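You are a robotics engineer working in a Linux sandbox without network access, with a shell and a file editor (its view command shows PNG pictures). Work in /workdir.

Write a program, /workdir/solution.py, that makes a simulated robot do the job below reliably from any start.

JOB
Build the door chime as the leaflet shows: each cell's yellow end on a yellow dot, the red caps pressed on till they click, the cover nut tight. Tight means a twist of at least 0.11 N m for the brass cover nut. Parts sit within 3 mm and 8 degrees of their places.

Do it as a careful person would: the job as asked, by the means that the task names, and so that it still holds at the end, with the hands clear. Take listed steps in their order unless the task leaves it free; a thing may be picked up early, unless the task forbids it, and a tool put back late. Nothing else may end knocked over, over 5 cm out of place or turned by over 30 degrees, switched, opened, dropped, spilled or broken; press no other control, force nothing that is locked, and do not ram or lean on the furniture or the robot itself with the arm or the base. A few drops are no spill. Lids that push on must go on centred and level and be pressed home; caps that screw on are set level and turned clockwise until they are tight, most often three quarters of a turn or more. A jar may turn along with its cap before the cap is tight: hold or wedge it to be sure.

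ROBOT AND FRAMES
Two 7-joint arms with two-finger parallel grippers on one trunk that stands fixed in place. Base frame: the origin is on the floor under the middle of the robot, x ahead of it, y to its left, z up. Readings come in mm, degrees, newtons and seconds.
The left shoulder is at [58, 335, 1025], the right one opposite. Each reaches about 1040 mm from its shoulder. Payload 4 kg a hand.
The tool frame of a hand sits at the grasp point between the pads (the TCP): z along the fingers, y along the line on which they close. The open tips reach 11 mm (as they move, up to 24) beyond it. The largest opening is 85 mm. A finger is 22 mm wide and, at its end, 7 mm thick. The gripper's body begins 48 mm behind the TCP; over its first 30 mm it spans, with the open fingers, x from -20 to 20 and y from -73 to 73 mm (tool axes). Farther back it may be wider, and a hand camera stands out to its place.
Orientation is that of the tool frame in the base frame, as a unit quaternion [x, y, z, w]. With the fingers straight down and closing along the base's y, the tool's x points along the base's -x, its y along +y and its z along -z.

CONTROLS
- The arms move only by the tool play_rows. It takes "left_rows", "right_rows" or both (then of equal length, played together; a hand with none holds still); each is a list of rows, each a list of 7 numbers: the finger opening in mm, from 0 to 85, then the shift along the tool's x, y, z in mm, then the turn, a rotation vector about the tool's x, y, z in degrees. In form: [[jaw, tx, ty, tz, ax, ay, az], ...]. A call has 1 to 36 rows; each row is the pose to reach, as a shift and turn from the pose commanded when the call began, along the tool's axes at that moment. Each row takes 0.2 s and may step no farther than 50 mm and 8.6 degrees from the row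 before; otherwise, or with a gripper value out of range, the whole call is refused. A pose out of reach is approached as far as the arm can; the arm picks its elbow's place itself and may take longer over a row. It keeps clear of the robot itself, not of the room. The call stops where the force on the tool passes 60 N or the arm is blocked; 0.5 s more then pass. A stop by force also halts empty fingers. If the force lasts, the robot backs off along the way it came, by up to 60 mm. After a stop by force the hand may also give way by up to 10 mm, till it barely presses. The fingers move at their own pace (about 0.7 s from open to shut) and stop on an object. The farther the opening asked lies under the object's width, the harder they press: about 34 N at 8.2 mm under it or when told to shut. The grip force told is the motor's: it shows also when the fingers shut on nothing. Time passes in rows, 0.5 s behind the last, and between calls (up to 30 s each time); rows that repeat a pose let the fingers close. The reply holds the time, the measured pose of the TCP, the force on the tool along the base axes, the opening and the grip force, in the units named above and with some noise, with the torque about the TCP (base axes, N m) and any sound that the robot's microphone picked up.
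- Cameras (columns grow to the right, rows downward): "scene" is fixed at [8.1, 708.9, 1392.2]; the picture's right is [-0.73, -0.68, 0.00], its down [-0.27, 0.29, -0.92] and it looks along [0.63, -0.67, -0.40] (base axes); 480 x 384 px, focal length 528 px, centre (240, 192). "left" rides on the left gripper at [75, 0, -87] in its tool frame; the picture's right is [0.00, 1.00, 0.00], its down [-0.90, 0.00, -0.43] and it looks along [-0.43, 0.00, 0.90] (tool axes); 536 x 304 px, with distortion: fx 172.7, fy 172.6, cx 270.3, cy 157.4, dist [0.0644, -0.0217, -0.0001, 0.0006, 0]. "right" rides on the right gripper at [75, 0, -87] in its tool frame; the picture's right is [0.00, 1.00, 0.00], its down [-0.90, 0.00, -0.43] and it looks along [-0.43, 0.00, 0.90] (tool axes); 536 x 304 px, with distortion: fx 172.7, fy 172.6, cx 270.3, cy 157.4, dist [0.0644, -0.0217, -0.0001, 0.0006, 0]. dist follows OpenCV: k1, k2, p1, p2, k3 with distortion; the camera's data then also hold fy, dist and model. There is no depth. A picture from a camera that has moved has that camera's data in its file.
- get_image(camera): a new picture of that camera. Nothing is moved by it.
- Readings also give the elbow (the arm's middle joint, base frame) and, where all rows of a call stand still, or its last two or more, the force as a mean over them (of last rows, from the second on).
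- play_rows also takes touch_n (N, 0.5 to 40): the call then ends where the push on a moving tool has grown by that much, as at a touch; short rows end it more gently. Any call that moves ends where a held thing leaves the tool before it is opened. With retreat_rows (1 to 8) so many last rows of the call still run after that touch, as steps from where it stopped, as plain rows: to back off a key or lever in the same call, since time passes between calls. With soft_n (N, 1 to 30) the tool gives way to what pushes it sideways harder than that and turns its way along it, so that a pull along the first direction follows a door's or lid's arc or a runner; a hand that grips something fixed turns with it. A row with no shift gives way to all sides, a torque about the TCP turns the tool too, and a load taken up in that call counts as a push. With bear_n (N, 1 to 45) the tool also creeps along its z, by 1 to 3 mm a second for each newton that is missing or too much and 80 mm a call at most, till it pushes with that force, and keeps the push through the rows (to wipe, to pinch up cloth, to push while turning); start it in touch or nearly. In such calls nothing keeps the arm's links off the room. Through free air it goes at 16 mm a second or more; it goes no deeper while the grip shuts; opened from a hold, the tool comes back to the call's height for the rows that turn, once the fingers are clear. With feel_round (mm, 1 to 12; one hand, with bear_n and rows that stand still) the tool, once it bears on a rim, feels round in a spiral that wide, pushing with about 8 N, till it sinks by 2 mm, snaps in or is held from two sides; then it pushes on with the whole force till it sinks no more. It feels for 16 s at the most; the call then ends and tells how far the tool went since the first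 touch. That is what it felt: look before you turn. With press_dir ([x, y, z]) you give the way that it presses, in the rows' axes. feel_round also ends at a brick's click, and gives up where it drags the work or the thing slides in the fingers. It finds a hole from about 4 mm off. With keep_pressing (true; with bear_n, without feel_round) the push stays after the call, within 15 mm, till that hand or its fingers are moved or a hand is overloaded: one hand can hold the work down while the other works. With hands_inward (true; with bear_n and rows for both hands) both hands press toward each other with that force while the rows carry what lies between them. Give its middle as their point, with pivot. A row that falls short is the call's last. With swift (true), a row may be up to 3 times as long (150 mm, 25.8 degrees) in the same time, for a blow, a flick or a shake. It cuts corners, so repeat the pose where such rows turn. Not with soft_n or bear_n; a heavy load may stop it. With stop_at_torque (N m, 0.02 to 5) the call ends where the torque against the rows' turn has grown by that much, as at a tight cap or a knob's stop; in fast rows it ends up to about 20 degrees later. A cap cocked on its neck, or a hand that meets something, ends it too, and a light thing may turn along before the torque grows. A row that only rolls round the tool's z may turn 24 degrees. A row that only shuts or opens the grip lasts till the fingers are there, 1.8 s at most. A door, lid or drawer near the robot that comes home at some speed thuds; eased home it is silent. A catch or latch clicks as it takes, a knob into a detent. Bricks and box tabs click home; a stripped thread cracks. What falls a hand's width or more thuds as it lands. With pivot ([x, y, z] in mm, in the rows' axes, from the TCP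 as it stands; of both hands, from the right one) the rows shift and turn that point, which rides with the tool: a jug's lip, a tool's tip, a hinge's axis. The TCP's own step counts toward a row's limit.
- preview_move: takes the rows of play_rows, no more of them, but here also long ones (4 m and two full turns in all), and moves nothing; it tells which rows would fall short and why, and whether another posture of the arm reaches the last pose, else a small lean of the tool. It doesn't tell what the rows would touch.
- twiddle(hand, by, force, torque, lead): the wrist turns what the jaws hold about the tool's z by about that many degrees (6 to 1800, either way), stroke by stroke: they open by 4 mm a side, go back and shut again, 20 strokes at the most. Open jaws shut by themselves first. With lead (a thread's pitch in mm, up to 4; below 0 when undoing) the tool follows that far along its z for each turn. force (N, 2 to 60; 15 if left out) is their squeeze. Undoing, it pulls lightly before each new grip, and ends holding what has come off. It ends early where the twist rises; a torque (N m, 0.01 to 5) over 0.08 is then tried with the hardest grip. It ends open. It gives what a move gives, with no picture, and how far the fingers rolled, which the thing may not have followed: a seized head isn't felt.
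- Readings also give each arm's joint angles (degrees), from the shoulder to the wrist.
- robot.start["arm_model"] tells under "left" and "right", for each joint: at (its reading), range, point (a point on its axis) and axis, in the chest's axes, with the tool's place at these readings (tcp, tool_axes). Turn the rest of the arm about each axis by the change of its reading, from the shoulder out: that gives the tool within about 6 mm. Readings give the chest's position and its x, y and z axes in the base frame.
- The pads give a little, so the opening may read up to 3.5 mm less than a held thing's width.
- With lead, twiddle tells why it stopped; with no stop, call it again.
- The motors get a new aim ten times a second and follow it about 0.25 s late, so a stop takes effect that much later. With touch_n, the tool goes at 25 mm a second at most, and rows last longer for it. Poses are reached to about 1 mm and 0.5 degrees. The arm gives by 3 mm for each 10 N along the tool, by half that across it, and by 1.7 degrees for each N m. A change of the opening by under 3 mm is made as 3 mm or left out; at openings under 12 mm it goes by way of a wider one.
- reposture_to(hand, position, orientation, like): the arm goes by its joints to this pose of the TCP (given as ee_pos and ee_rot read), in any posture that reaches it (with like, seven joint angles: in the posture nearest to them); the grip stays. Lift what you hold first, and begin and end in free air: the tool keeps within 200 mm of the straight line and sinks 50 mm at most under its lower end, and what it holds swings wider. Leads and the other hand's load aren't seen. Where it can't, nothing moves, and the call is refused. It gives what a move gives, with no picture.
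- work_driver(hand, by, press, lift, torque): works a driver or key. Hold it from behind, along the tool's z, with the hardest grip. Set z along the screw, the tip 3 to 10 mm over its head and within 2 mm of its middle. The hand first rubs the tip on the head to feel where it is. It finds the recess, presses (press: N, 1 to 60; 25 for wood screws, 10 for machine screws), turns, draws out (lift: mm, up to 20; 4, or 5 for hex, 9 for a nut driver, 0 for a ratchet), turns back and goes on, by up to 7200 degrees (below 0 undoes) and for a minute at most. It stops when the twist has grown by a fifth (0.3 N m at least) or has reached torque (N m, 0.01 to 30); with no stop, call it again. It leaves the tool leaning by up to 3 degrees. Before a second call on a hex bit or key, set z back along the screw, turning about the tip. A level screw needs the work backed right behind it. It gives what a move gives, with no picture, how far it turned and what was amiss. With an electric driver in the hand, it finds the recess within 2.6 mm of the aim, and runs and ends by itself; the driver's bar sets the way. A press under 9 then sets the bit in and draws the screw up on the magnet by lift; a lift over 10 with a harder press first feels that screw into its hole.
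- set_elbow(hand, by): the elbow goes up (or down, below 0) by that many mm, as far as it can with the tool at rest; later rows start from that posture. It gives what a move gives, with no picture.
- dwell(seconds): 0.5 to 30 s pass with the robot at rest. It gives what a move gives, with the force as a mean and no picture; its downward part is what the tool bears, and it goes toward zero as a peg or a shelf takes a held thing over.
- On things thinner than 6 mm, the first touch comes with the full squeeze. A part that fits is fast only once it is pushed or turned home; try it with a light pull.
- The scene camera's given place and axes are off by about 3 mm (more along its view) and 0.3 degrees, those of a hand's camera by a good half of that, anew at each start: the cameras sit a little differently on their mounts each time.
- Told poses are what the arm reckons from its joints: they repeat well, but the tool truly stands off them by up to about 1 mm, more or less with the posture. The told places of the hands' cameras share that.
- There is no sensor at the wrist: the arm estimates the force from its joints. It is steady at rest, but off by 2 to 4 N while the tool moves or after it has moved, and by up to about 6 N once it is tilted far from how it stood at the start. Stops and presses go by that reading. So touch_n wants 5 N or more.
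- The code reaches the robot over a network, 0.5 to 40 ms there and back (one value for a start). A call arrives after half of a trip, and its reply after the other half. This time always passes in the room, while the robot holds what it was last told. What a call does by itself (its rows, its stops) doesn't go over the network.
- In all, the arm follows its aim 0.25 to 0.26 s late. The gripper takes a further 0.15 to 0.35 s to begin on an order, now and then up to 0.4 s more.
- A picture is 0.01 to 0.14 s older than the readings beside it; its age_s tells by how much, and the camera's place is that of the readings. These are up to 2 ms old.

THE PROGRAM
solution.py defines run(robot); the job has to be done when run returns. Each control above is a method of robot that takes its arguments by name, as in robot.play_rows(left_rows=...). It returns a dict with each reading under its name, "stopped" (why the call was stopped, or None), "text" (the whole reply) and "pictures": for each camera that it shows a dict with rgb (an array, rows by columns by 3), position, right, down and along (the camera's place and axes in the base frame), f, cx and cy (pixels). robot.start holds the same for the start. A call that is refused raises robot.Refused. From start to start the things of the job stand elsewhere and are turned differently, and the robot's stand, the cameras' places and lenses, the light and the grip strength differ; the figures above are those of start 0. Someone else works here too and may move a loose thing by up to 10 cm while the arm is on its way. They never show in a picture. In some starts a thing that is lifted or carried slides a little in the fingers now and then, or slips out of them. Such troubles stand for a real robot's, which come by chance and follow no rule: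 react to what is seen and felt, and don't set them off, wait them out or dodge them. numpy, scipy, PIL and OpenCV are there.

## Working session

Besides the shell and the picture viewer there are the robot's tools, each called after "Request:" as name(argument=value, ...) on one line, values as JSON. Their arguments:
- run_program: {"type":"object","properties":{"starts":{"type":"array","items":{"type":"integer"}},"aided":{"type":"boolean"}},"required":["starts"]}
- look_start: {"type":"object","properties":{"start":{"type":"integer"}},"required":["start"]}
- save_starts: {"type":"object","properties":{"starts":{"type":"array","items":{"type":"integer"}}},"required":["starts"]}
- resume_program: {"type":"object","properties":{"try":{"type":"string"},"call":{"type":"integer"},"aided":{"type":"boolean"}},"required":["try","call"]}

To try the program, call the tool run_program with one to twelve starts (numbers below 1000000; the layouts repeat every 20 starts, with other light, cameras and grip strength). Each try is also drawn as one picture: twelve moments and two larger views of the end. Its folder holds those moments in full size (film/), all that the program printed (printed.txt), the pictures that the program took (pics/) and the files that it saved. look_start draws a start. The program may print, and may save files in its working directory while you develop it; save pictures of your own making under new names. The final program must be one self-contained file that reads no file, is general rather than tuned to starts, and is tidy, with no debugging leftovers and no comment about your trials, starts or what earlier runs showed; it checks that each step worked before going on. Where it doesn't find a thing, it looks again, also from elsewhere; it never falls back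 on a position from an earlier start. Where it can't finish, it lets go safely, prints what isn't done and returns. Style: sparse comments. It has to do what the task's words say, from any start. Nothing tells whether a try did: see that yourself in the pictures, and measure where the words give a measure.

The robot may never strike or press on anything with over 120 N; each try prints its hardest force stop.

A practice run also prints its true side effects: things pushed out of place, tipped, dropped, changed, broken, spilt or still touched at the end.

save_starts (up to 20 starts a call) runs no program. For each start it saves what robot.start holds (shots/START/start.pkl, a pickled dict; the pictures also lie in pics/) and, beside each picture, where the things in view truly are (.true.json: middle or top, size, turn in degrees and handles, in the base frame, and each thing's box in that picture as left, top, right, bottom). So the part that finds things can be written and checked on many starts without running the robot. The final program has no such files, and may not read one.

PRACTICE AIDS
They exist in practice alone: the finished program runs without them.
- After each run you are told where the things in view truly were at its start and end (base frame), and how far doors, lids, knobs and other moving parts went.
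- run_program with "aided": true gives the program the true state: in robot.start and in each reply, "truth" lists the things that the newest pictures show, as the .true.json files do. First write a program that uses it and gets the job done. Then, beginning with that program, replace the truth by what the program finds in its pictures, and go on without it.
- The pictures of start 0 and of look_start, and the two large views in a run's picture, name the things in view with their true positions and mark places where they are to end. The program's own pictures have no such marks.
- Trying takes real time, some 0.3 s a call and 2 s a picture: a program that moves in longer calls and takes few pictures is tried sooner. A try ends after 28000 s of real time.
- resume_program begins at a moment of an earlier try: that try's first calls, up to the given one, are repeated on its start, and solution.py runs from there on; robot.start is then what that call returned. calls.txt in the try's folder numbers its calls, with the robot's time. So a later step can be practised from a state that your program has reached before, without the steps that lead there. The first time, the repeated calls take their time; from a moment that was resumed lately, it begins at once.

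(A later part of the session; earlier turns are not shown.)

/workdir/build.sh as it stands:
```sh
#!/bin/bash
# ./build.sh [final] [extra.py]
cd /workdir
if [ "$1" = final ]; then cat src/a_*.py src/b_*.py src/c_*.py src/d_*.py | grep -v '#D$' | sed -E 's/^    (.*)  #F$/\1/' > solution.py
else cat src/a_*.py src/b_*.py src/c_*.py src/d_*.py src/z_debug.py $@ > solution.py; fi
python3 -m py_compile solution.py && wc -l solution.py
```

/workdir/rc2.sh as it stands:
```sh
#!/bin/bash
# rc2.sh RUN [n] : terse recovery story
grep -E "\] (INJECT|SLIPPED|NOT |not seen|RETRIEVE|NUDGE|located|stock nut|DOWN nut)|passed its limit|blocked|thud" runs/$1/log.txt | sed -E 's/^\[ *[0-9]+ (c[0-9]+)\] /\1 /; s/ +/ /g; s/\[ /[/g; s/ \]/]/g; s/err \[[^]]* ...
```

```bash
cd /workdir && ./build.sh final && wc solution.py; for s in 7 10 11; do echo == $s; ./rc2.sh 026_start$s 40; done
```

```text
1544 solution.py
 1544  9933 76305 solution.py
== 7
c51 stock nut [([606, -132], [0.8, 0.9, 0.8])]|c81 
INJ nut [149 44 99]|c90 loc 0.52 0.69 102 [602 -119 911] 178|c98 loc 0.53 0.82 144 [602 -119 911] 178|c98 R 1.68 w22 t4.0 tip73|c128 stock nut []|c137 stock nut []|c145 loc 0.29 0.44 35 [430 -70 915] 81|c153 loc 0.35 0.54 50 [430 -69 914] 85|c153 R 24 w22 t8.5 tip73|c175 loc 0.55 0.86 151 [477 328 912] 0.36|c184 
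INJ nut [-249 -93 209]|THUD|c209 stock nut []|c220 stock nut []|c275 stock nut []|c284 stock nut []|c316 loc 0.3 0.14 25 [471 441 931] 178|
== 10
c47 stock nut [([603, -364], [1.0, 0.9, 0.8])]|c75 
INJ nut [329 44 99]|c84 loc 0.58 0.73 107 [587 -368 911] 178|c92 loc 0.82 0.88 155 [586 -368 911] 179|c92 R 1.18 w22 t4.0 tip73|c116 r at [175 -92 204] yaw -142 tilt 0.1  F [0.4 -0.3 0.] gap 85 0.0 j -29 47 -108 82 -132 -108 150|c126 loc 0.41 0.53 50 [460 135 915] 72|c126 R 47 w22 t4.0 tip0.0|c145 loc 0.33 0.59 55 [465 113 915] 71|c145 R 15 w22 t4.0 tip73|c160 loc 0.52 0.88 156 [449 151 910] 179|c160 R 18 w22 t4.0 tip73|THUD|c186 stock nut []|c195 stock nut []|c230 loc 0.36 0.55 58 [472 390 927] 92|c251 stock nut []|c260 stock nut []|c316 stock nut []|c325 stock nut []|c357 loc 0.49 0.16 28 [464 391 923] 2.61|
== 11
c49 stock nut [([556, -379], [0.8, 0.9, 0.9, 0.8])]|c77 
INJ nut [205 43 99]|c86 loc 0.74 0.79 112 [514 -277 911] 1.32|c94 loc 0.66 0.78 111 [514 -277 911] 0.8|c108 loc 0.66 0.8 113 [514 -277 911] 0.86|c123 loc 0.65 0.8 113 [514 -277 911] 0.5|c138 loc 0.65 0.78 111 [514 -277 911] 0.78|c153 loc 0.63 0.7 99 [514 -277 911] 0.93|c168 loc 0.64 0.76 108 [514 -277 911] 1.42|c183 loc 0.66 0.8 114 [514 -277 911] 0.46|c198 loc 0.63 0.74 106 [515 -277 911] 1.16|c213 loc 0.67 0.79 112 [514 -277 911] 1.18|c229 loc 0.68 0.81 116 [514 -277 911] 1.44|c245 loc 0.65 0.76 108 [515 -277 911] 0.63|c261 loc 0.63 0.71 101 [515 -277 911] 0.09|c276 loc 0.63 0.76 109 [515 -277 911] 0.66|c291 loc 0.65 0.77 111 [515 -278 911] 1.98|c306 loc 0.67 0.76 108 [515 -277 911] 0.14|c321 loc 0.66 0.75 108 [515 -277 911] 1.29|
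```

```bash
cd /workdir && cat src/d_job.py
```

```text
# ---------------------------------------------------------------- the job

TRANSIT, LANE, EDGE, BACK, WALL = 72.0, 45.0, -135.0, 290.0, 490.0
# Places in the chime's frame, and the hand's pitch, from which the bench is looked over.
OVERVIEWS = {"left": [(-170, -10, 130, 0), (-340, -10, 130, 0), (-420, 130, 170, 25), (-260, 90, 160, 20)],
             "right": [(0, -20, 130, 0), (170, -10, 130, 0), (290, -10, 130, 0), (280, 130, 180, 25),
                       (190, 130, 180, 25)]}
FIXTURES = ([(pose(), (230, 125, PLATE_TOP)), (pose(STUD_X), (10, 10, STUD_TOP))]
            + [(pose(-30, 23.5 * j), (105, 11, 20)) for j in (-1, 1)]
            + [(pose(x, y * j), (10, 10, 14)) for x, y in ((-105.5, 53), (105.5, 53), (78, 18), (102, 18)) for j in (-1, 1)]
            + [(pose(x, y), (8, 8, PIN_TOP)) for x, y in (*PINS, (-102.5, 0), (42.5, 0))])
KIT = {COVER: 1, LONG_BAR: 1, SHORT_BAR: 1, CLAMP: 1, COIL: 1, CELL: 4, CAP: 4, GROMMET: 4, NUT: 1}
# Heights over its seat: where a part first meets the chime, where it counts as in, where it is sent;
# and the push that it may get.
SEATING = {CELL: (9, 6, -6, 25), CLAMP: (9.5, 2.5, -3, 10), COIL: (8, 2.5, -3, 8), GROMMET: (22, 2.5, -2, 14),
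           LONG_BAR: (12, 4, 2, 10), SHORT_BAR: (12, 4, 2, 10), CAP: (8, 4, -3, 14), COVER: (17, 2.5, -3, 12),
           NUT: (5.6, 2.3, -6, 8)}
# How far over its seat a part may stand once it is pressed, and the hardest press that it may get.
PRESSES = {CELL: (1, 38), CLAMP: (1.5, 15), COIL: (1.5, 15), GROMMET: (2, 5), LONG_BAR: (1.5, 12),
           SHORT_BAR: (1.5, 12), CAP: (0.5, 45), COVER: (1.5, 15), NUT: (2.5, -9)}
COVER_SEAT, NUT_SEAT = pose(z=PLATE_TOP), pose(STUD_X, 0, 47)
THREAD, TIGHT = 6.7, 0.17


class Failure(Exception):
    pass


class Blocked(Failure):
    pass


def aligned(T, other):
    """T, or T turned half round, whichever is more like the other pose."""
    return T @ pose(yaw=180 * (T[:3, 0] @ other[:3, 0] < 0))


def distances(points, T, size):
    p = apply(inv(T), points) - [0, 0, size[2] / 2]
    return np.linalg.norm(np.maximum(np.abs(p) - np.divide(size, 2), 0), axis=-1)


class Job:
    def __init__(self, robot):
        self.robot = robot
        self.left, self.right = Hand(robot, "left"), Hand(robot, "right")
        self.active = self.chime = self.bench = self.sides = None
        self.leaflets, self.racks, self.homes = [], [], {}
        self.random = np.random.default_rng(0)
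        self.needed = dict(KIT)
        self.loose = {part: [] for part in KIT}
        self.measured = None
        self.todo, self.built = [], []

    # ------------------------------------------------------------ getting about

    def park(self, hand):
        y = 400 if hand is self.left else -330
        if self.chime is not None:
            y = self.chime[1, 3] + (430 if hand is self.left else -310)
        goal = hand.facing(pose(400, y, hand.shoulder[2] + 80), 0 if hand is self.left else -60)
        if hand.chime is None:
            hand.raise_elbow()
            hand.move(goal)
        else:
            self.travel(hand, goal, above=50)

    def use(self, hand):
        if self.active not in (None, hand):
            self.park(self.active)
        self.active = hand

    def cruise(self, hand):
        """The TCP's height over the bench at which fingers and load pass over everything."""
        if not hand.load:
            return TRANSIT + TIPS
        underside = apply(inv(hand.grip), box(*hand.load.size[:2], 0, 0))
        return TRANSIT + max(TIPS, hand.grip[2, 3], -underside[:, 2].min())

    def unwind(self, hand):
        """Sets the arm's posture right, high over the bench's front on the arm's own side."""
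        H = pose(430, 0.8 * hand.shoulder[1], hand.shoulder[2] + 90)
        H = hand.facing(H, hand.bearing(H) + hand.sign * hand.roll(hand.aim))
        hand.move(*self.route(hand, H, 50, LANE), touch_n=20)
        if np.linalg.norm(hand.at[:3, 3] - H[:3, 3]) < 60:
            with suppress(self.robot.Refused):
                hand.unwind()

    def route(self, hand, goal, above, lane):
        """Poses that lead to goal above everything on the bench, keeping in front of the leaflet."""
        C = hand.chime if self.bench is None else self.bench
        turn = abs(hand.coordinates(goal)[6] - hand.coordinates(hand.aim)[6])
        if hand.load:
            lane = min(lane, 75 - hand.load.size[0 if turn > 25 else 1] / 2)
        ends = []
        for H in (hand.aim, goal):
            _, v, w = apply(inv(C), H[:3, 3])
            lifted = raised(H, max(0, self.cruise(hand) + above - w))
            ends.append([lifted, pose(*C[:3, 1] * min(0, lane - v)) @ lifted])
        way = ends[0] + ends[1][::-1]
        if apart(hand.aim, goal) < 40 and turn < 20 and not above:
            way = [raised(H, max(hand.aim[2, 3], goal[2, 3]) - H[2, 3]) for H in (hand.aim, goal)]
        return [hand.leaned(H) for H in way + [goal]]

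    def travel(self, hand, goal, above=0, lane=LANE, jaw=None, rest=2):
        hand.raise_elbow()
        for again in range(3):
            if hand.wound_up() and apart(hand.aim, goal) > 40 or again == 2:
                self.unwind(hand)
            care = {"touch_n": 15} if again else {}
            if not hand.move(*self.route(hand, goal, above + 40 * bool(again), lane), jaw=jaw, rest=rest,
                             step=32 if hand.load else 45, **care):
                return
        raise Blocked("the hand's way is blocked")

    def obstacles(self, ignore=None):
        boxes = [(self.chime @ T, size) for T, size in FIXTURES]
        things = [(part, self.chime @ seat) for part, seat in self.built]
        things += [(part, T) for part in KIT for T in self.likely(part) if T is not ignore]
        for part, T in things:
            boxes += [(T, (230, 125, 39)), (T @ pose(-26), (96, 24, 51))] if part is COVER else [(T, part.size)]
        return boxes

    def crowding(self, poses, gap, ignore):
        """A cost for each pose of a hand that comes near other things."""
        points = np.array([apply(H, envelope(gap)) for H in poses])
        u, _, w = np.moveaxis(apply(inv(self.bench), points), -1, 0)
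        cost = 40 * np.maximum(0, -w.min(1)) + 5 * np.maximum(0, u.max(1) - WALL)
        for T, (length, width, height) in self.obstacles(ignore):
            if np.linalg.norm(points[:, 0] - T[:3, 3], axis=1).min() < 250:
                cost += 40 * np.maximum(3 - distances(points, T, (length, width, height - 3)).min(1), 0)
        for leaflet in self.leaflets:
            cost += 8 * np.maximum(16 - distances(points, *leaflet).min(1), 0)
        return cost

    # ------------------------------------------------------------ finding the way round

    def find_chime(self, hand):
        hand.raise_elbow()
        for x, y in ((400, -70), (480, -70), (400, -220), (400, 80)):
            hand.move(hand.facing(pose(x, y, hand.shoulder[2] + 90)), jaw=85, rest=2)
            view = hand.look()
            for z in hand.shoulder[2] - np.array([120, 150, 90, 180]):
                for rough, in candidates(view, PLATE, np.array([x + 80, y, z]), 280):
                    fit = lying([view], PLATE, rough, 8, 30)
                    fit = lying([view], PLATE, fit.pose, 4, 10)
                    if fit.score > 0.7 and fit.support > 60:
                        return aligned(fit.pose, pose(yaw=-90) if self.chime is None else self.chime)
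        raise Failure("the chime's base was not found")

    def calibrate(self, hand):
        """Views the base from four sides and feels its height, then fits it and the camera's mount."""
        self.use(hand)
        for again in range(3):
            C = hand.chime = self.find_chime(hand) if again or self.chime is None else self.chime
            views = []
            for k in range(4):
                self.travel(hand, hand.facing(C @ pose(-30 * hand.sign, 0, 105)) @ pose(yaw=hand.sign * 90 * k), jaw=85)
                views.append(hand.look())
            _, C, score = fit_mount(views, lying(views, PLATE, C, 12, 30).pose)
            log("plate", untwist(inv(hand.chime) @ C), score)  #D
            if score < 0.6:
                continue
            bed = pose(*apply(C, [-30, 0, BED_TOP + TIPS]), yaw_of(hand.aim))
            self.travel(hand, raised(bed, 25), jaw=0)
            self.touch(hand, raised(bed, -20), slack=35)
            mount, C, score = fit_mount(views, raised(C, hand.at[2, 3] - bed[2, 3]))
            hand.rise(60)
            log("mount", hand.side, mount, untwist(C), score)  #D
            if abs(mount[:3]).max() < 12 and score > 0.6:
                hand.mount, hand.chime = mount, C
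                return views
        raise Failure("the chime's base could not be measured")

    def touch(self, hand, goal, slack=1e9, force=7, step=10):
        """Moves towards goal until the hand meets something within slack of it."""
        for _ in range(3):
            stopped = hand.move(goal, step=step, touch_n=force)
            if not stopped or np.linalg.norm(hand.at[:3, 3] - goal[:3, 3]) < slack:
                break
        return stopped

    def read_dots(self, views):
        """Turns the chime's frame so that the dots lie in the cradles, and tells each one's side."""
        def yellow(C):
            return np.array([[np.mean([share(view, "brass", apply(C, cylinder(5, BED_TOP, BED_TOP, x, y)))
                                       for view in views]) for y in (-DOT_Y, DOT_Y)] for x in CRADLES])

        turn = max(pose(), pose(yaw=180), key=lambda T: np.ptp(yellow(self.right.chime @ T), axis=1).sum())
        self.chime = self.right.chime = self.right.chime @ turn
        log("dots", yellow(self.chime).tolist())  #D
        return np.where(yellow(self.chime).argmax(1), 1, -1)

    def overviews(self, hand, shift=0):
        self.use(hand)
        views = []
        for u, v, w, pitch in OVERVIEWS[hand.side]:
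            H = hand.facing(self.bench @ pose(u + shift, v, w)) @ pitched(-pitch)
            self.travel(hand, H, jaw=85, lane=130 if hand.aim[2, 3] > H[2, 3] - 55 else LANE)
            views.append(hand.look())
        return views

    def find_leaflets(self, views):
        """Leaning boxes for the leaflets, from the white along their feet."""
        us, vs = np.arange(-640, 320, 4), np.arange(80, 170, 2)
        grid = apply(self.bench, np.dstack([*np.meshgrid(us, vs), np.zeros((len(vs), len(us)))]))
        white, count = 0, 1e-6
        for view in views:
            colour, seen = view.colours_at(grid)
            seen &= np.linalg.norm(grid - view.eye, axis=2) < 400
            white, count = white + likeness(colour, "white") * seen, count + seen
        white = white / count > 0.4
        foot = int(np.argmax(white[:, us > -300].sum(1) > 50))
        runs = ndimage.label(ndimage.binary_closing(white[max(foot - 4, 0):foot + 5].any(0), np.ones(5)))[0]
        for run, in ndimage.find_objects(runs):
            u0, u1 = us[run][0] - 2, us[run][-1] + 2
            if u1 - u0 > 60:
                T = self.bench @ pose((u0 + u1) / 2, vs[foot] - 3) @ rolled(-23)
                self.leaflets.append((T @ pose(0, 100, -100), (u1 - u0, 200, 400)))
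                log("leaflet", u0, u1, vs[foot])  #D

    def likely(self, part):
        return self.loose[part][:self.needed[part]]

    def pages(self):
        return [apply(T, box(length, 0, 100, height, 0, -width / 2)) for T, (length, width, height) in self.leaflets]

    def on_bench(self, T):
        u, v, _ = apply(inv(self.bench), T[:3, 3])
        return abs(u) < WALL and EDGE + 3 < v < BACK

    def spot(self, view, part, centre, radius):
        """Sightings of loose parts of this kind: those on the bench and on no other known thing."""
        solids = [solids_of(PLATE, self.chime)] + [solids_of(p, self.chime @ T) for p, T in self.built]
        solids += [solids_of(p, T) for p in KIT if p.size[0] > part.size[0] for T in self.likely(p)]
        free = view.without(solids + self.pages())
        fits = []
        for fit in sightings(view, part, centre, radius):
            middle = apply(fit.pose, [[[0, 0, part.size[2] / 2]]])
            ring = apply(fit.pose, cylinder(part.size[0] + 24, 0, 0))
            if free.colours_at(middle)[1].all() and (part.period or share(free, "wood", ring) > 0.5):
                fits.append(fit)
        return [fit for fit in fits if self.on_bench(fit.pose)]

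    def survey(self, views, part):
        """Where the views show parts of this kind, the surest first."""
        heaps = []
        for view in views:
            centre = np.r_[apply(view.tool, [-30, 0, 0])[:2], self.chime[2, 3] + part.rest]
            for fit in self.spot(view, part, centre, 240):
                heap = next((h for h in heaps if apart(h[0].pose, fit.pose) < 12), [])
                if not heap:
                    heaps.append(heap)
                heap.append(fit)

        def trust(heap):
            return sum(fit.score ** 2 for fit in heap)

        heaps = sorted((heap for heap in heaps if trust(heap) > 0.45), key=trust, reverse=True)
        log("stock", part.name, [(np.round(h[0].pose[:2, 3]).tolist(), [round(f.score, 1) for f in h]) for h in heaps])  #D
        return [max(heap, key=lambda fit: fit.support * fit.score).pose for heap in heaps]

    def prepare(self):
        self.park(self.left)
        self.sides = self.read_dots(self.calibrate(self.right))
        self.bench = self.chime
        views = self.overviews(self.right)
        self.calibrate(self.left)
        if apart(self.left.chime, self.chime) > 6:
            self.chime = self.right.chime = raised(self.left.chime, self.chime[2, 3] - self.left.chime[2, 3])
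        views += self.overviews(self.left)
        self.find_leaflets(views)
        for part in KIT:
            self.loose[part] = self.survey(views, part)
        self.racks = [(T, (max(p.size[0], 80), 60, 3)) for p in KIT if p.rest for T in self.likely(p)]
        self.homes = {p: T for p in KIT if p.size[0] > 100 for T in self.likely(p)}
        self.todo = self.steps()

    def search(self, part, shift):
        for hand in sorted((self.left, self.right), key=lambda hand: hand is not self.active):
            self.loose[part] = self.survey(self.overviews(hand, shift), part)
            if self.loose[part]:
                return
        for u in (0, -150, 150, -300, 290):
            if self.recover(part, self.bench @ pose(u + shift, -20)):
                return

    # ------------------------------------------------------------ taking a part

    def plan(self, hand, part, T, seat):
        """The best grip for taking the part from T to its seat, and what it costs."""
        options = []
        for pitch in (0, 4, 8, 13, -4, -8):
            grips = [part.grip(yaw, pitch) for yaw in part.turns]
            taking = [T @ G for G in grips]
            placing = np.array([hand.strain(self.chime @ seat @ G) for G in grips])
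            cost = (self.crowding(taking, part.opening, T) + [hand.strain(H) for H in taking]
< truncated lines 300-491 >
...ius = min(part.size[1:]) / 2
        middle = apply(T, [0, 0, part.size[2] / 2])
        starts = [pose(*middle + [0, 0, radius + TIPS], yaw) @ pose(x, y)
                  for yaw in range(0, 360, 30) for x in (-7, 0, 7) for y in (-4, 0, 4)]
        options = []
        for angle in np.radians(np.arange(0, 360, 15)):
            way = np.outer([0, 5, 10, 15, 20], [np.cos(angle), np.sin(angle), 0])
            room = np.min([distances(middle + way, *box) for box in self.obstacles() if box[0][2, 3] + box[1][2] > middle[2]], axis=0)
            costs = sum(self.crowding([pose(*shift) @ H for H in starts], 0, None) for shift in way[::2])
            costs += [hand.strain(H) + 3 * apart(H, pose(*middle)) for H in starts]
            options.append((costs.min() + 1000 * np.sum(1 / (room + 1)) + self.random.uniform(0, 30), starts[costs.argmin()], way[-1]))
        cost, H, shift = min(options, key=lambda option: option[0])
        log("NUDGE", cost, untwist(inv(self.chime) @ H), self.chime[:3, :3].T @ shift)  #D
        self.travel(hand, raised(H, 20), above=15, jaw=0)
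        self.touch(hand, raised(H, -5), slack=12, force=5, step=2)
        hand.move(pose(*shift) @ hand.aim, step=3, touch_n=15)
        hand.rise(25)

    def seat_under(self, part, T):
        """The open seat that a part at T has gone into, if any."""
        deep = 6 if part is CELL else SEATING[part][0] - 1
        for seat in (seat for p, seat in self.todo if p is part):
            off = inv(self.chime @ seat) @ T
            turn = wrap(yaw_of(off), part.period) if part.period else 0
            if apart(off, pose()) < 4 and off[2, 3] < deep and tilt_of(off) < 15 and abs(turn) < 10:
                return seat
        return None

    def recover(self, part, place):
        """Looks for a stray part around a place and sees to it that it lies well. Tells whether there was one."""
        radius, tried = 170, []
        for _ in range(14):
            with suppress(Slipped, Blocked):
                if self.active.pinches():
                    self.lay(self.active, self.active.origin)
                    place = self.active.at
                views, T = self.inspect(part, place, radius)
                if T is None:
                    return False
                if apart(T, place) > 60:
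                    place, radius = T, 60
                    continue
                self.measured = self.resting(views, part, T)
                if self.measured is not None:
                    self.loose[part].insert(0, self.measured)
                    return True
                seat = self.seat_under(part, T)
                if seat is not None and self.press(self.active, part, seat):
                    return True
                if part is CELL and self.seat_under(part, T @ pose(yaw=180)) is not None:
                    raise Failure("a cell is stuck in a cradle the wrong way round")
                self.retrieve(self.active, part, T, tried)
            place, radius = self.active.at, 170
        raise Failure(f"a {part.name} lies where it cannot be got at")

    # ------------------------------------------------------------ putting it in

    def track(self, hand, view):
        """Follows the base, which stands loose. Returns how far it has moved, None if it is not seen."""
        carried = [solids_of(hand.load, hand.at @ inv(hand.grip))] if hand.load else []

        def measure(C):
            if not self.needed[COVER]:
                return lying([view.without(carried)], COVER, C @ COVER_SEAT, 5, 1)
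            solids = [solids_of(part, C @ T) for part, T in self.built]
            return Fit([view.without(solids + carried)], PLATE.shape, C, [3, 3, 0, 0, 0, 1.5], 7)

        fit = measure(hand.chime)
        log("chime", untwist(inv(hand.chime) @ fit.pose)[[0, 1, 5]], fit.score, fit.support, fit.sigma[[0, 1, 5]], fit.swell)  #D
        if fit.score < 0.6:
            rough = candidates(view.without(carried), PLATE, hand.chime[:3, 3], 130)
            fit = max([fit] + [measure(measure(aligned(T, hand.chime)).pose) for T, in rough], key=lambda f: f.score)
        if fit.score < 0.6 or fit.sigma[:2].max() > 0.4:
            return None
        x, y, _, _, _, yaw = untwist(inv(hand.chime) @ fit.pose)
        for owner in (self, self.left, self.right):
            owner.chime = owner.chime @ pose(x, y, 0, yaw)
        return np.hypot(x, y) + abs(yaw)

    def watch(self, hand, H):
        """Looks at the base from over its middle, with the hand turned like H."""
        if hand.load is COVER:
            self.travel(hand, raised(H, 55))
            TAG[0] = "offer cover"  #D
            return hand.look()
        yaw = yaw_of(inv(hand.chime) @ H)
        height = max(100, self.cruise(hand))
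        for reach, up in ((40, 0), (40, 0), (20, 30), (0, 60), (40, 0)):
            self.travel(hand, hand.chime @ pose(0, reach * np.sin(np.radians(yaw)), height + up, yaw))
            TAG[0] = "offer " + (hand.load.name if hand.load else "")  #D
            view = hand.look()
            moved = self.track(hand, view)
            if moved is not None and moved < 10:
                return view
        raise Failure("the chime's base went out of sight")

    def check_grip(self, hand, view):
        """Measures how the part sits in the fingers. Tells whether that is still known well."""
        part, T = hand.load, hand.at @ inv(hand.grip)
        fit = Fit([view], part.held or part.shape, T, part.play, 4)
        shift = untwist(inv(T) @ fit.pose)
        log("held", shift, fit.score, fit.support, fit.sigma, shows(view, part, fit.pose))  #D
        plain = fit.support > 100 and fit.score > 0.6
        likely = fit.score > 0.3 and shows(view, part, fit.pose) and abs(shift).max() < (5 if part.period else 2)
        if plain or likely:
            hand.grip = inv(fit.pose) @ hand.at
        return plain or likely

    def approach(self, hand, goal, entry):
        """Comes down in short steps, each of which corrects the last one's error."""
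        over = raised(goal, entry + 9)
        hand.move(raised(over, max(0, hand.aim[2, 3] - over[2, 3])), over)
        for height in (6, 3.5, 1.5):
            hand.move(raised(goal, entry + height), step=3, rest=1)

    def tuck(self, hand, goal, seat):
        """Dips a cell's flat end into its cradle, draws it against the wall there and levels the cell."""
        end = hand.chime @ seat @ pose(-CELL.size[0] / 2)

        def at(shift, height, lean):
            return end @ twist([-shift, 0, height, 0, -lean, 0]) @ inv(end) @ goal

        self.approach(hand, at(-2, 0, 7), 9)
        hand.move(at(-2, 6, 7), step=2)
        if hand.at[2, 3] - at(-2, 6, 7)[2, 3] > 1.3:
            return None
        hand.move(at(1, 6, 7), at(1.3, 6.2, 3.5), at(1.6, 6.4, 0), at(2, 3, 0), step=1.2)
        return at(2, 0, 0)

    def lower(self, hand, goal):
        """Lowers the part, working it past an edge in small circles. Tells whether it went in."""
        _, inside, depth, push = SEATING[hand.load]
        k = np.arange(1, 25)
        circles = np.interp(k, [0, 4, 20, 24], [0, 1, 1.8, 0]) * np.exp(1j * k * np.pi / 4)
        for again in range(3):
            if again:
                hand.move(*(pose(c.real, c.imag, height - 1.5 - n / 10) @ goal @ pose(yaw=0.5 * abs(c) * np.sin(2 * n))
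                            for n, c in zip(k, circles)))
            hand.move(raised(goal, depth), step=2, touch_n=push)
            height = hand.at[2, 3] - goal[2, 3]
            log("DOWN" if height < inside else "STALL", hand.load.name, again, hand.chime[:3, :3].T @ (hand.at[:3, 3] - goal[:3, 3]), hand.force)  #D
            if height < inside:
                hand.move(hand.at)
                return True
        return False

    def turned(self, hand, seat):
        """Of the ways round in which the held part fits its seat, the easiest for the hand."""
        yaws = {360: (0,), 180: (0, 180), 0: (90, 75, 105, 60, 120, -90)}[hand.load.period]

        def effort(S):
            H = hand.chime @ S @ hand.grip
            return hand.strain(H) + bool(hand.load.period) * abs(wrap(yaw_of(H) - yaw_of(hand.aim))) / 10

        return min((seat @ pose(yaw=yaw) for yaw in yaws), key=effort)

    def insert(self, hand, seat):
        """Brings the held part into its seat, and tells whether it went in."""
        entry = SEATING[hand.load][0]
        seat = self.turned(hand, seat)
        for _ in range(3):
            if not self.check_grip(hand, self.watch(hand, hand.chime @ seat @ hand.grip)):
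                break
            goal = hand.chime @ seat @ hand.grip
            goal = hand.chime @ pose(*OFF.get(hand.load.name, lambda: (0, 0))()) @ inv(hand.chime) @ goal  #D
            if hand.load is CELL:
                # Its cradle grips it, so once it is in there it cannot be lifted without the base.
                tucked = self.tuck(hand, goal, seat)
                if tucked is not None:
                    hand.move(raised(tucked, -6), step=2, touch_n=25)
                    log("DOWN cell", hand.chime[:3, :3].T @ (hand.at[:3, 3] - tucked[:3, 3]), hand.force)  #D
                    hand.move(hand.at)
                    return True
            else:
                self.approach(hand, goal, entry)
                if self.lower(hand, goal):
                    return True
            TAG[0] = "stall"; hand.look()  #D
            hand.rise(entry + 5 + goal[2, 3] - hand.aim[2, 3], step=3)
        return False

    def push_home(self, hand, part, seat):
        """Presses on the part until it is down or clicks. Returns how far it then stands over its seat."""
        force = PRESSES[part][1]
        top = apply(hand.chime @ seat, [part.grip_x, 0, part.size[2]])
        over = hand.leaned(pose(*top + [0, 0, TIPS + 16], yaw_of(hand.aim)))
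        self.travel(hand, over, jaw=8 if part is GROMMET else 0, rest=4)
        hand.move(raised(over, -23), step=2.5, touch_n=8)
        for pushed in range(0, 49, 6):
            height = apply(hand.at, [0, 0, -TIPS])[2] - 0.15 * tilt_of(over) - top[2]
            log("PRESSED", part.name, pushed, height, hand.force, hand.clicks)  #D
            down = hand.clicks or height < -2.5 if part is CAP else height < 0.1
            if down or hand.force[2] > force or pushed == 48 or hand.move(raised(hand.aim, -6), step=3, rest=1):
                break
        if hand.pinches():
            hand.set_jaw(18)
        hand.rise(pushed + 16 - min(height, 0), step=10)
        return height

    def press(self, hand, part, seat):
        """Presses a part home and ticks its step off. Tells whether it went home."""
        for _ in range(3):
            height = self.push_home(hand, part, seat)
            if abs(height + 1) < PRESSES[part][0] + 1 or part is CAP and hand.clicks:
                self.needed[part] -= 1
                self.built.append((part, seat))
                self.todo = [step for step in self.todo if step[1] is not seat]
                return True
            if part not in (CELL, CAP) or height < -2.5:
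                break
            self.watch(hand, hand.aim)
        log("NOT HOME", height)  #D
        if part in (CELL, CAP) and -2.5 < height < 5:
            # Partly in, it would lift the base with it if it were taken out.
            raise Failure(f"a {part.name} could not be pressed home")
        return False

    def attempt(self, part, seat):
        with suppress(Slipped):
            hand = self.fetch(part, seat)
            if hand is None:
                return
            if self.insert(hand, seat):
                hand.set_jaw(part.width + 4)
                hand.move(raised(hand.aim, 8), hand.leaned(raised(hand.aim, part.size[2] - part.tips + 16)), step=8)
                if self.press(hand, part, seat):
                    return
        log("SLIPPED" if not self.active.load else "NOT IN", part.name)  #D
        self.recover(part, self.active.at)

    def install(self, part, seat):
        """Keeps at it until one more part of this kind is in."""
        count, shifts = self.needed[part], [-60, 60, 0]
        for _ in range(16):
            if self.loose[part]:
                self.attempt(part, seat)
            elif shifts:
                self.search(part, shifts.pop())
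            if self.needed[part] < count:
                return
        raise Failure(f"the {part.name} did not go into its place" if self.loose[part] else f"no {part.name} was found")

    # ------------------------------------------------------------ the steps

    def tighten(self, hand):
        yaw = hand.bearing(hand.aim) + hand.sign * (150 + 50 * hand.sign)
        height = THREAD
        for _ in range(8):
            self.travel(hand, pose(*apply(hand.chime @ NUT_SEAT, [0, 0, 55]), yaw), jaw=32)
            TAG[0] = "nut"  #D
            self.track(hand, hand.look())
            goal = pose(*apply(hand.chime @ NUT_SEAT, [0, 0, NUT.tips + TIPS]), yaw)
            self.approach(hand, raised(goal, height), 10)
            self.touch(hand, raised(goal, height), step=3)
            tight = hand.twiddle(720, TIGHT)
            height = float(np.clip(hand.at[2, 3] - goal[2, 3], 1, THREAD))
            hand.move(raised(hand.aim, 24), jaw=32, step=8)
            if tight:
                height = self.push_home(hand, NUT, NUT_SEAT)
                TAG[0] = "tight"; hand.move(raised(hand.aim, 10), jaw=32, rest=3); self.track(hand, hand.look())  #D
                if abs(height) < 2:
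                    return
        raise Failure("the nut is not tight")

    def steps(self):
        """The parts and their seats, in the leaflet's order."""
        return ([(CELL, pose(x, 0, BED_TOP, 90 * side)) for x, side in zip(CRADLES, self.sides)]
                + [(CLAMP, pose(-30, 0, 26)), (COIL, pose(90, 0, PLATE_TOP, 90))]
                + [(GROMMET, pose(x, y, COLLAR_TOP)) for x, y in PINS]
                + [(LONG_BAR, pose(0, 45, 24)), (SHORT_BAR, pose(0, -45, 24))]
                + [(CAP, pose(x, y, 28)) for x, y in PINS]
                + [(COVER, COVER_SEAT), (NUT, raised(NUT_SEAT, THREAD))])

    def build(self):
        if not restore(self):  #D
            self.prepare()  #F
        while self.todo:
            log("STEP", self.todo[0][0].name); dump(self, 1)  #D
            self.install(*self.todo[0])
        self.tighten(self.active)

    def finish(self):
        hand = self.active or self.right
        if hand.load:
            self.lay(hand, hand.origin)
        if hand.chime is not None:
            self.park(hand)


def run(robot):
    job = Job(robot)
    try:
        job.build()
        print("The chime is built.")
    except (Failure, robot.Refused) as trouble:
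        undone = [f"fit {count} x {part.name}" for part, count in job.needed.items() if count]
        print(f"Stopped: {trouble}. Not done: {', '.join(undone + ['tighten the nut'])}.")
    try:
        job.finish()
    except (Failure, Slipped, robot.Refused) as trouble:
        print(f"The hand could not be put aside: {trouble!r}")
```

```bash
cd /workdir && sed -n 248,450p src/d_job.py
```

```text
        """Where the views show parts of this kind, the surest first."""
        heaps = []
        for view in views:
            centre = np.r_[apply(view.tool, [-30, 0, 0])[:2], self.chime[2, 3] + part.rest]
            for fit in self.spot(view, part, centre, 240):
                heap = next((h for h in heaps if apart(h[0].pose, fit.pose) < 12), [])
                if not heap:
                    heaps.append(heap)
                heap.append(fit)

        def trust(heap):
            return sum(fit.score ** 2 for fit in heap)

        heaps = sorted((heap for heap in heaps if trust(heap) > 0.45), key=trust, reverse=True)
        log("stock", part.name, [(np.round(h[0].pose[:2, 3]).tolist(), [round(f.score, 1) for f in h]) for h in heaps])  #D
        return [max(heap, key=lambda fit: fit.support * fit.score).pose for heap in heaps]

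    def prepare(self):
        self.park(self.left)
        self.sides = self.read_dots(self.calibrate(self.right))
        self.bench = self.chime
        views = self.overviews(self.right)
        self.calibrate(self.left)
        if apart(self.left.chime, self.chime) > 6:
            self.chime = self.right.chime = raised(self.left.chime, self.chime[2, 3] - self.left.chime[2, 3])
        views += self.overviews(self.left)
        self.find_leaflets(views)
        for part in KIT:
            self.loose[part] = self.survey(views, part)
        self.racks = [(T, (max(p.size[0], 80), 60, 3)) for p in KIT if p.rest for T in self.likely(p)]
        self.homes = {p: T for p in KIT if p.size[0] > 100 for T in self.likely(p)}
        self.todo = self.steps()

    def search(self, part, shift):
        for hand in sorted((self.left, self.right), key=lambda hand: hand is not self.active):
            self.loose[part] = self.survey(self.overviews(hand, shift), part)
            if self.loose[part]:
                return
        for u in (0, -150, 150, -300, 290):
            if self.recover(part, self.bench @ pose(u + shift, -20)):
                return

    # ------------------------------------------------------------ taking a part

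    def plan(self, hand, part, T, seat):
        """The best grip for taking the part from T to its seat, and what it costs."""
        options = []
        for pitch in (0, 4, 8, 13, -4, -8):
            grips = [part.grip(yaw, pitch) for yaw in part.turns]
            taking = [T @ G for G in grips]
            placing = np.array([hand.strain(self.chime @ seat @ G) for G in grips])
            cost = (self.crowding(taking, part.opening, T) + [hand.strain(H) for H in taking]
                    + (placing if part.period == 360 else placing.min()) + 2.5 * abs(pitch))
            options.append((cost.min() + 4 * (hand is not self.active), grips[cost.argmin()]))
            if cost.min() < 2.5 * abs(pitch) + 10:
                break
        return min(options, key=lambda option: option[0])

    def fetch(self, part, seat):
        """Takes the handiest loose part of this kind. Returns the hand, or None if the part has gone."""
        cost, G, hand, T = min(((*self.plan(hand, part, T, seat), hand, T) for T in self.likely(part)
                                for hand in (self.left, self.right)), key=lambda option: option[0])
        log("plan", part.name, hand.side, cost, (inv(self.chime) @ T)[:3, 3], untwist(G))  #D
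        TAG[0] = "hover " + part.name  #D
        self.use(hand)
        if part is COVER:
            self.watch(hand, hand.facing(hand.chime))
        self.travel(hand, raised(T @ G, part.size[2] - part.tips + 22), jaw=part.opening)
        now = self.identify(hand.look(), part, T)
        self.loose[part] = [P for P in self.loose[part] if P is not T]
        if now is None:
            self.recover(part, T)
            return None
        if apart(now, T) > 8 or abs(wrap(yaw_of(now) - yaw_of(T))) > 10:
            self.loose[part].insert(0, now)
            return None
        self.left.clicks = self.right.clicks = 0
        self.grasp(hand, part, now, G)
        return hand

    def identify(self, view, part, T):
        """The part that was last seen at T, as it lies now."""
        others = [P for P in self.likely(part) if P is not T]
        for radius in (20, 130):
            fits = [fit for fit in self.spot(view, part, T[:3, 3], radius)
                    if all(apart(fit.pose, P) > 10 for P in others)]
            if not fits and radius == 20:
                fits = [fit for fit in [lying([view], part, T)] if fit.score > 0.6 and shows(view, part, fit.pose)]
            if fits:
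                now = max(fits, key=lambda fit: fit.score - apart(fit.pose, T) / 500).pose
                log("seen", untwist(inv(T) @ now), [f.score for f in fits])  #D
                if part.period != 360:
                    turn = wrap(yaw_of(now) - yaw_of(T), part.period) if part.period else 0
                    now = pose(*now[:3, 3], yaw_of(T) + turn)
                return now
        log("not seen")  #D
        return T if T is self.measured else None

    def grasp(self, hand, part, T, G, short=3):
        """Takes the part, if the fingers get down to within so much of where they should be."""
        goal = hand.leaned(T @ G)
        goal = raised(goal, 0.2 * tilt_of(inv(T @ G) @ goal))
        hand.move(hand.leaned(raised(goal, part.size[2] - part.tips + 4)))
        self.touch(hand, goal, step=10 if short == 3 else 3)
        if hand.at[2, 3] - goal[2, 3] < short:
            hand.set_jaw(part.width - part.squeeze)
        if not hand.holds(part) or hand.jaw > part.width:
            hand.set_jaw(part.opening)
            hand.rise(part.size[2] + 20)
            raise Slipped
        # The pads centre the part and square it to themselves; a long part keeps most of its roll.
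        G = inv(T) @ hand.at @ pose(z=-TIPS)
        turn = pose(yaw=yaw_of(G) - (wrap(yaw_of(G), 180) if part.period else 0))
        x, _, z, roll, pitch, _ = untwist(inv(turn) @ G)
        G = twist([x, 0, z, 0.7 * roll if part.play[3] else 0, pitch, 0]) @ pose(z=TIPS)
        hand.load, hand.origin, hand.grip = part, hand.at, turn @ G if part.period else G
        hand.rise(12, step=6)

    def lay(self, hand, goal):
        """Sets what the fingers hold down, by touch, with the hand near goal."""
        log("PUT BACK")  #D
        self.travel(hand, raised(goal, 20), above=15)
        self.touch(hand, raised(goal, -5), slack=12, step=3)
        height = hand.load.size[2] if hand.load else 15
        hand.set_jaw(min(hand.gap + 12, 85))
        hand.rise(height + 20)

    # ------------------------------------------------------------ getting a dropped part back

    def inspect(self, part, place, radius):
        """Views a place from four sides. Returns the views and the pose of a stray part there, or None."""
        u, v, _ = apply(inv(self.bench), place[:3, 3])
        over = self.bench @ pose(np.clip(u, -380, 300), np.clip(v, -60, LANE), 100 + part.size[0] / 4)
        hand = min((self.left, self.right), key=lambda hand: hand.strain(hand.facing(over)) + 20 * (hand is not self.active))
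        self.use(hand)
        kinds = (part, *LOOKALIKES.get(part, ()))
        views = []
        for k in sorted(range(4), reverse=bool(hand.roll(hand.aim) > 170)):
            self.travel(hand, hand.facing(over) @ pose(yaw=hand.sign * 90 * k) @ pose(-15), above=15, jaw=85)
            TAG[0] = "stray " + part.name  #D
            views.append(hand.look())
        if abs(u) < 130 and part is not COVER:
            self.track(hand, views[0])
        known = [solids_of(p, self.chime @ seat, 0.5) for p, seat in self.built if p in kinds]
        known += [solids_of(p, T) for p in kinds for T in self.likely(p)]
        views = [view.without(known + self.pages()) for view in views]
        pickle.dump((part.name, views[0].n, known + self.pages(), np.r_[place[:2, 3], hand.chime[2, 3]], radius), open(f"i{views[0].n:03d}.pkl", "wb"))  #D
        found = locate(views, part, np.r_[place[:2, 3], hand.chime[2, 3]], radius)
        return views, next((T for T in found if self.on_bench(T) and self.borne(part, T)), None)

    def borne(self, part, T):
        """Whether a part at T would lie on the bench or against something known."""
        middle = apply(T, [0, 0, part.size[2] / 2])
        nearest = min(distances(middle, *box) for box in self.obstacles() + self.racks)
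        return middle[2] - self.chime[2, 3] < max(part.size[1:]) / 2 + 4 or nearest < np.linalg.norm(part.size) / 2 + 10

    def resting(self, views, part, T):
        """The part's pose if it lies at T ready to be taken: upright, on the bench or its rack. Else None."""
        length, _, height = part.size
        x, y, z = apply(T, [0, 0, height / 2]) - [0, 0, height / 2]
        level = min(self.active.chime[2, 3] + np.array([0, part.rest]), key=lambda level: abs(level - z))
        fit = lying(views, part, pose(x, y, level, yaw_of(T)), 3)
        off_base = distances(solids_of(part, fit.pose, -1), self.chime, (*PLATE.size[:2], 200)).min() > 1
        crowded = self.crowding([fit.pose @ part.grip(yaw, 0) for yaw in part.turns], part.opening, None).min()
        log("resting", z - level, tilt_of(T), T[2, 0] * length / 2, fit.score, off_base, crowded)  #D
        flat = tilt_of(T) < 20 and abs(z - level) < 2.5 + length / 100 and abs(T[2, 0]) * length < 8
        return fit.pose if flat and off_base and crowded < 100 and fit.score > 0.4 else None

    def ways_to_hold(self, part, T):
        """For a part that lies anyhow at T: stand-ins for it, their poses, the turn that rights each, and a cost."""
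        length, width, height = part.size
        if part is COVER:
            yield from ((replace(part, grip_x=5 * k), T @ pose(yaw=90 + 90 * k), pose(), 0) for k in (-1, 1))
            return
        roll = roll_of(T)
        c, s = np.abs([np.cos(np.radians(roll)), np.sin(np.radians(roll))])
        face, across, tall = (width, height)[int(s > c)], width * c + height * s, width * s + height * c
        if part is CELL or not part.period:
            across, tall = face, (height, width)[int(s > c)]
        middle = pose(*apply(T, [0, 0, height / 2]), yaw_of(T))
        middle = middle @ pitched(np.clip(-np.degrees(np.arcsin(T[2, 0])), -20, 20) * bool(part.period))
        tipped = abs(roll) > 45
        for yaw in range(0, 360, 180 if length > 100 else 90 if part.period or s > c else 15):
            P = middle @ pose(0, 0, -tall / 2, yaw)
            shape = replace(part, size=(length, across, tall), width=face, spare=across - face + 2,
                            tips=min(part.tips, tall - 12) if part is COIL else part.tips)
            tip, cost = rolled(28 * tipped * (length > 100) * np.sign(P[:3, 1] @ T[:3, 2])), 40 * tipped
            if yaw % 180 and (part.period or tipped):
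                shape = replace(part, size=(across, length, tall), width=length, tips=min(part.tips, 4))
                # Held like this it can be set up: the end on the camera's side will be the top.
                if tipped and (P[:3, 0] @ T[:3, 2] < 0.5 or part not in (CAP, COIL, NUT)):
                    tip, cost = pitched(73), 0
                elif part.period:
                    cost += 20
            for x in np.arange(-3, 4) * min(shape.size[0] / 8, 20):
                yield replace(shape, grip_x=x), P, tip, cost + 20 * abs(x + 3.5 * (tip[0, 2] > 0)) / shape.size[0]

    def set_down(self, hand, part, tip):
        """The hand's pose that lays its load, tipped like this, where it came from or on a roomy spot."""
        length, width, height = hand.load.size
        load = apply(inv(hand.grip), np.vstack([box(k * length, width, 0, height) for k in (1, 0.7, 0.4, 0.1)]))
        H = tip @ hand.grip
        H = raised(H, 0.5 - apply(H, np.vstack([load, envelope(hand.load.width)]))[:, 2].min())
```

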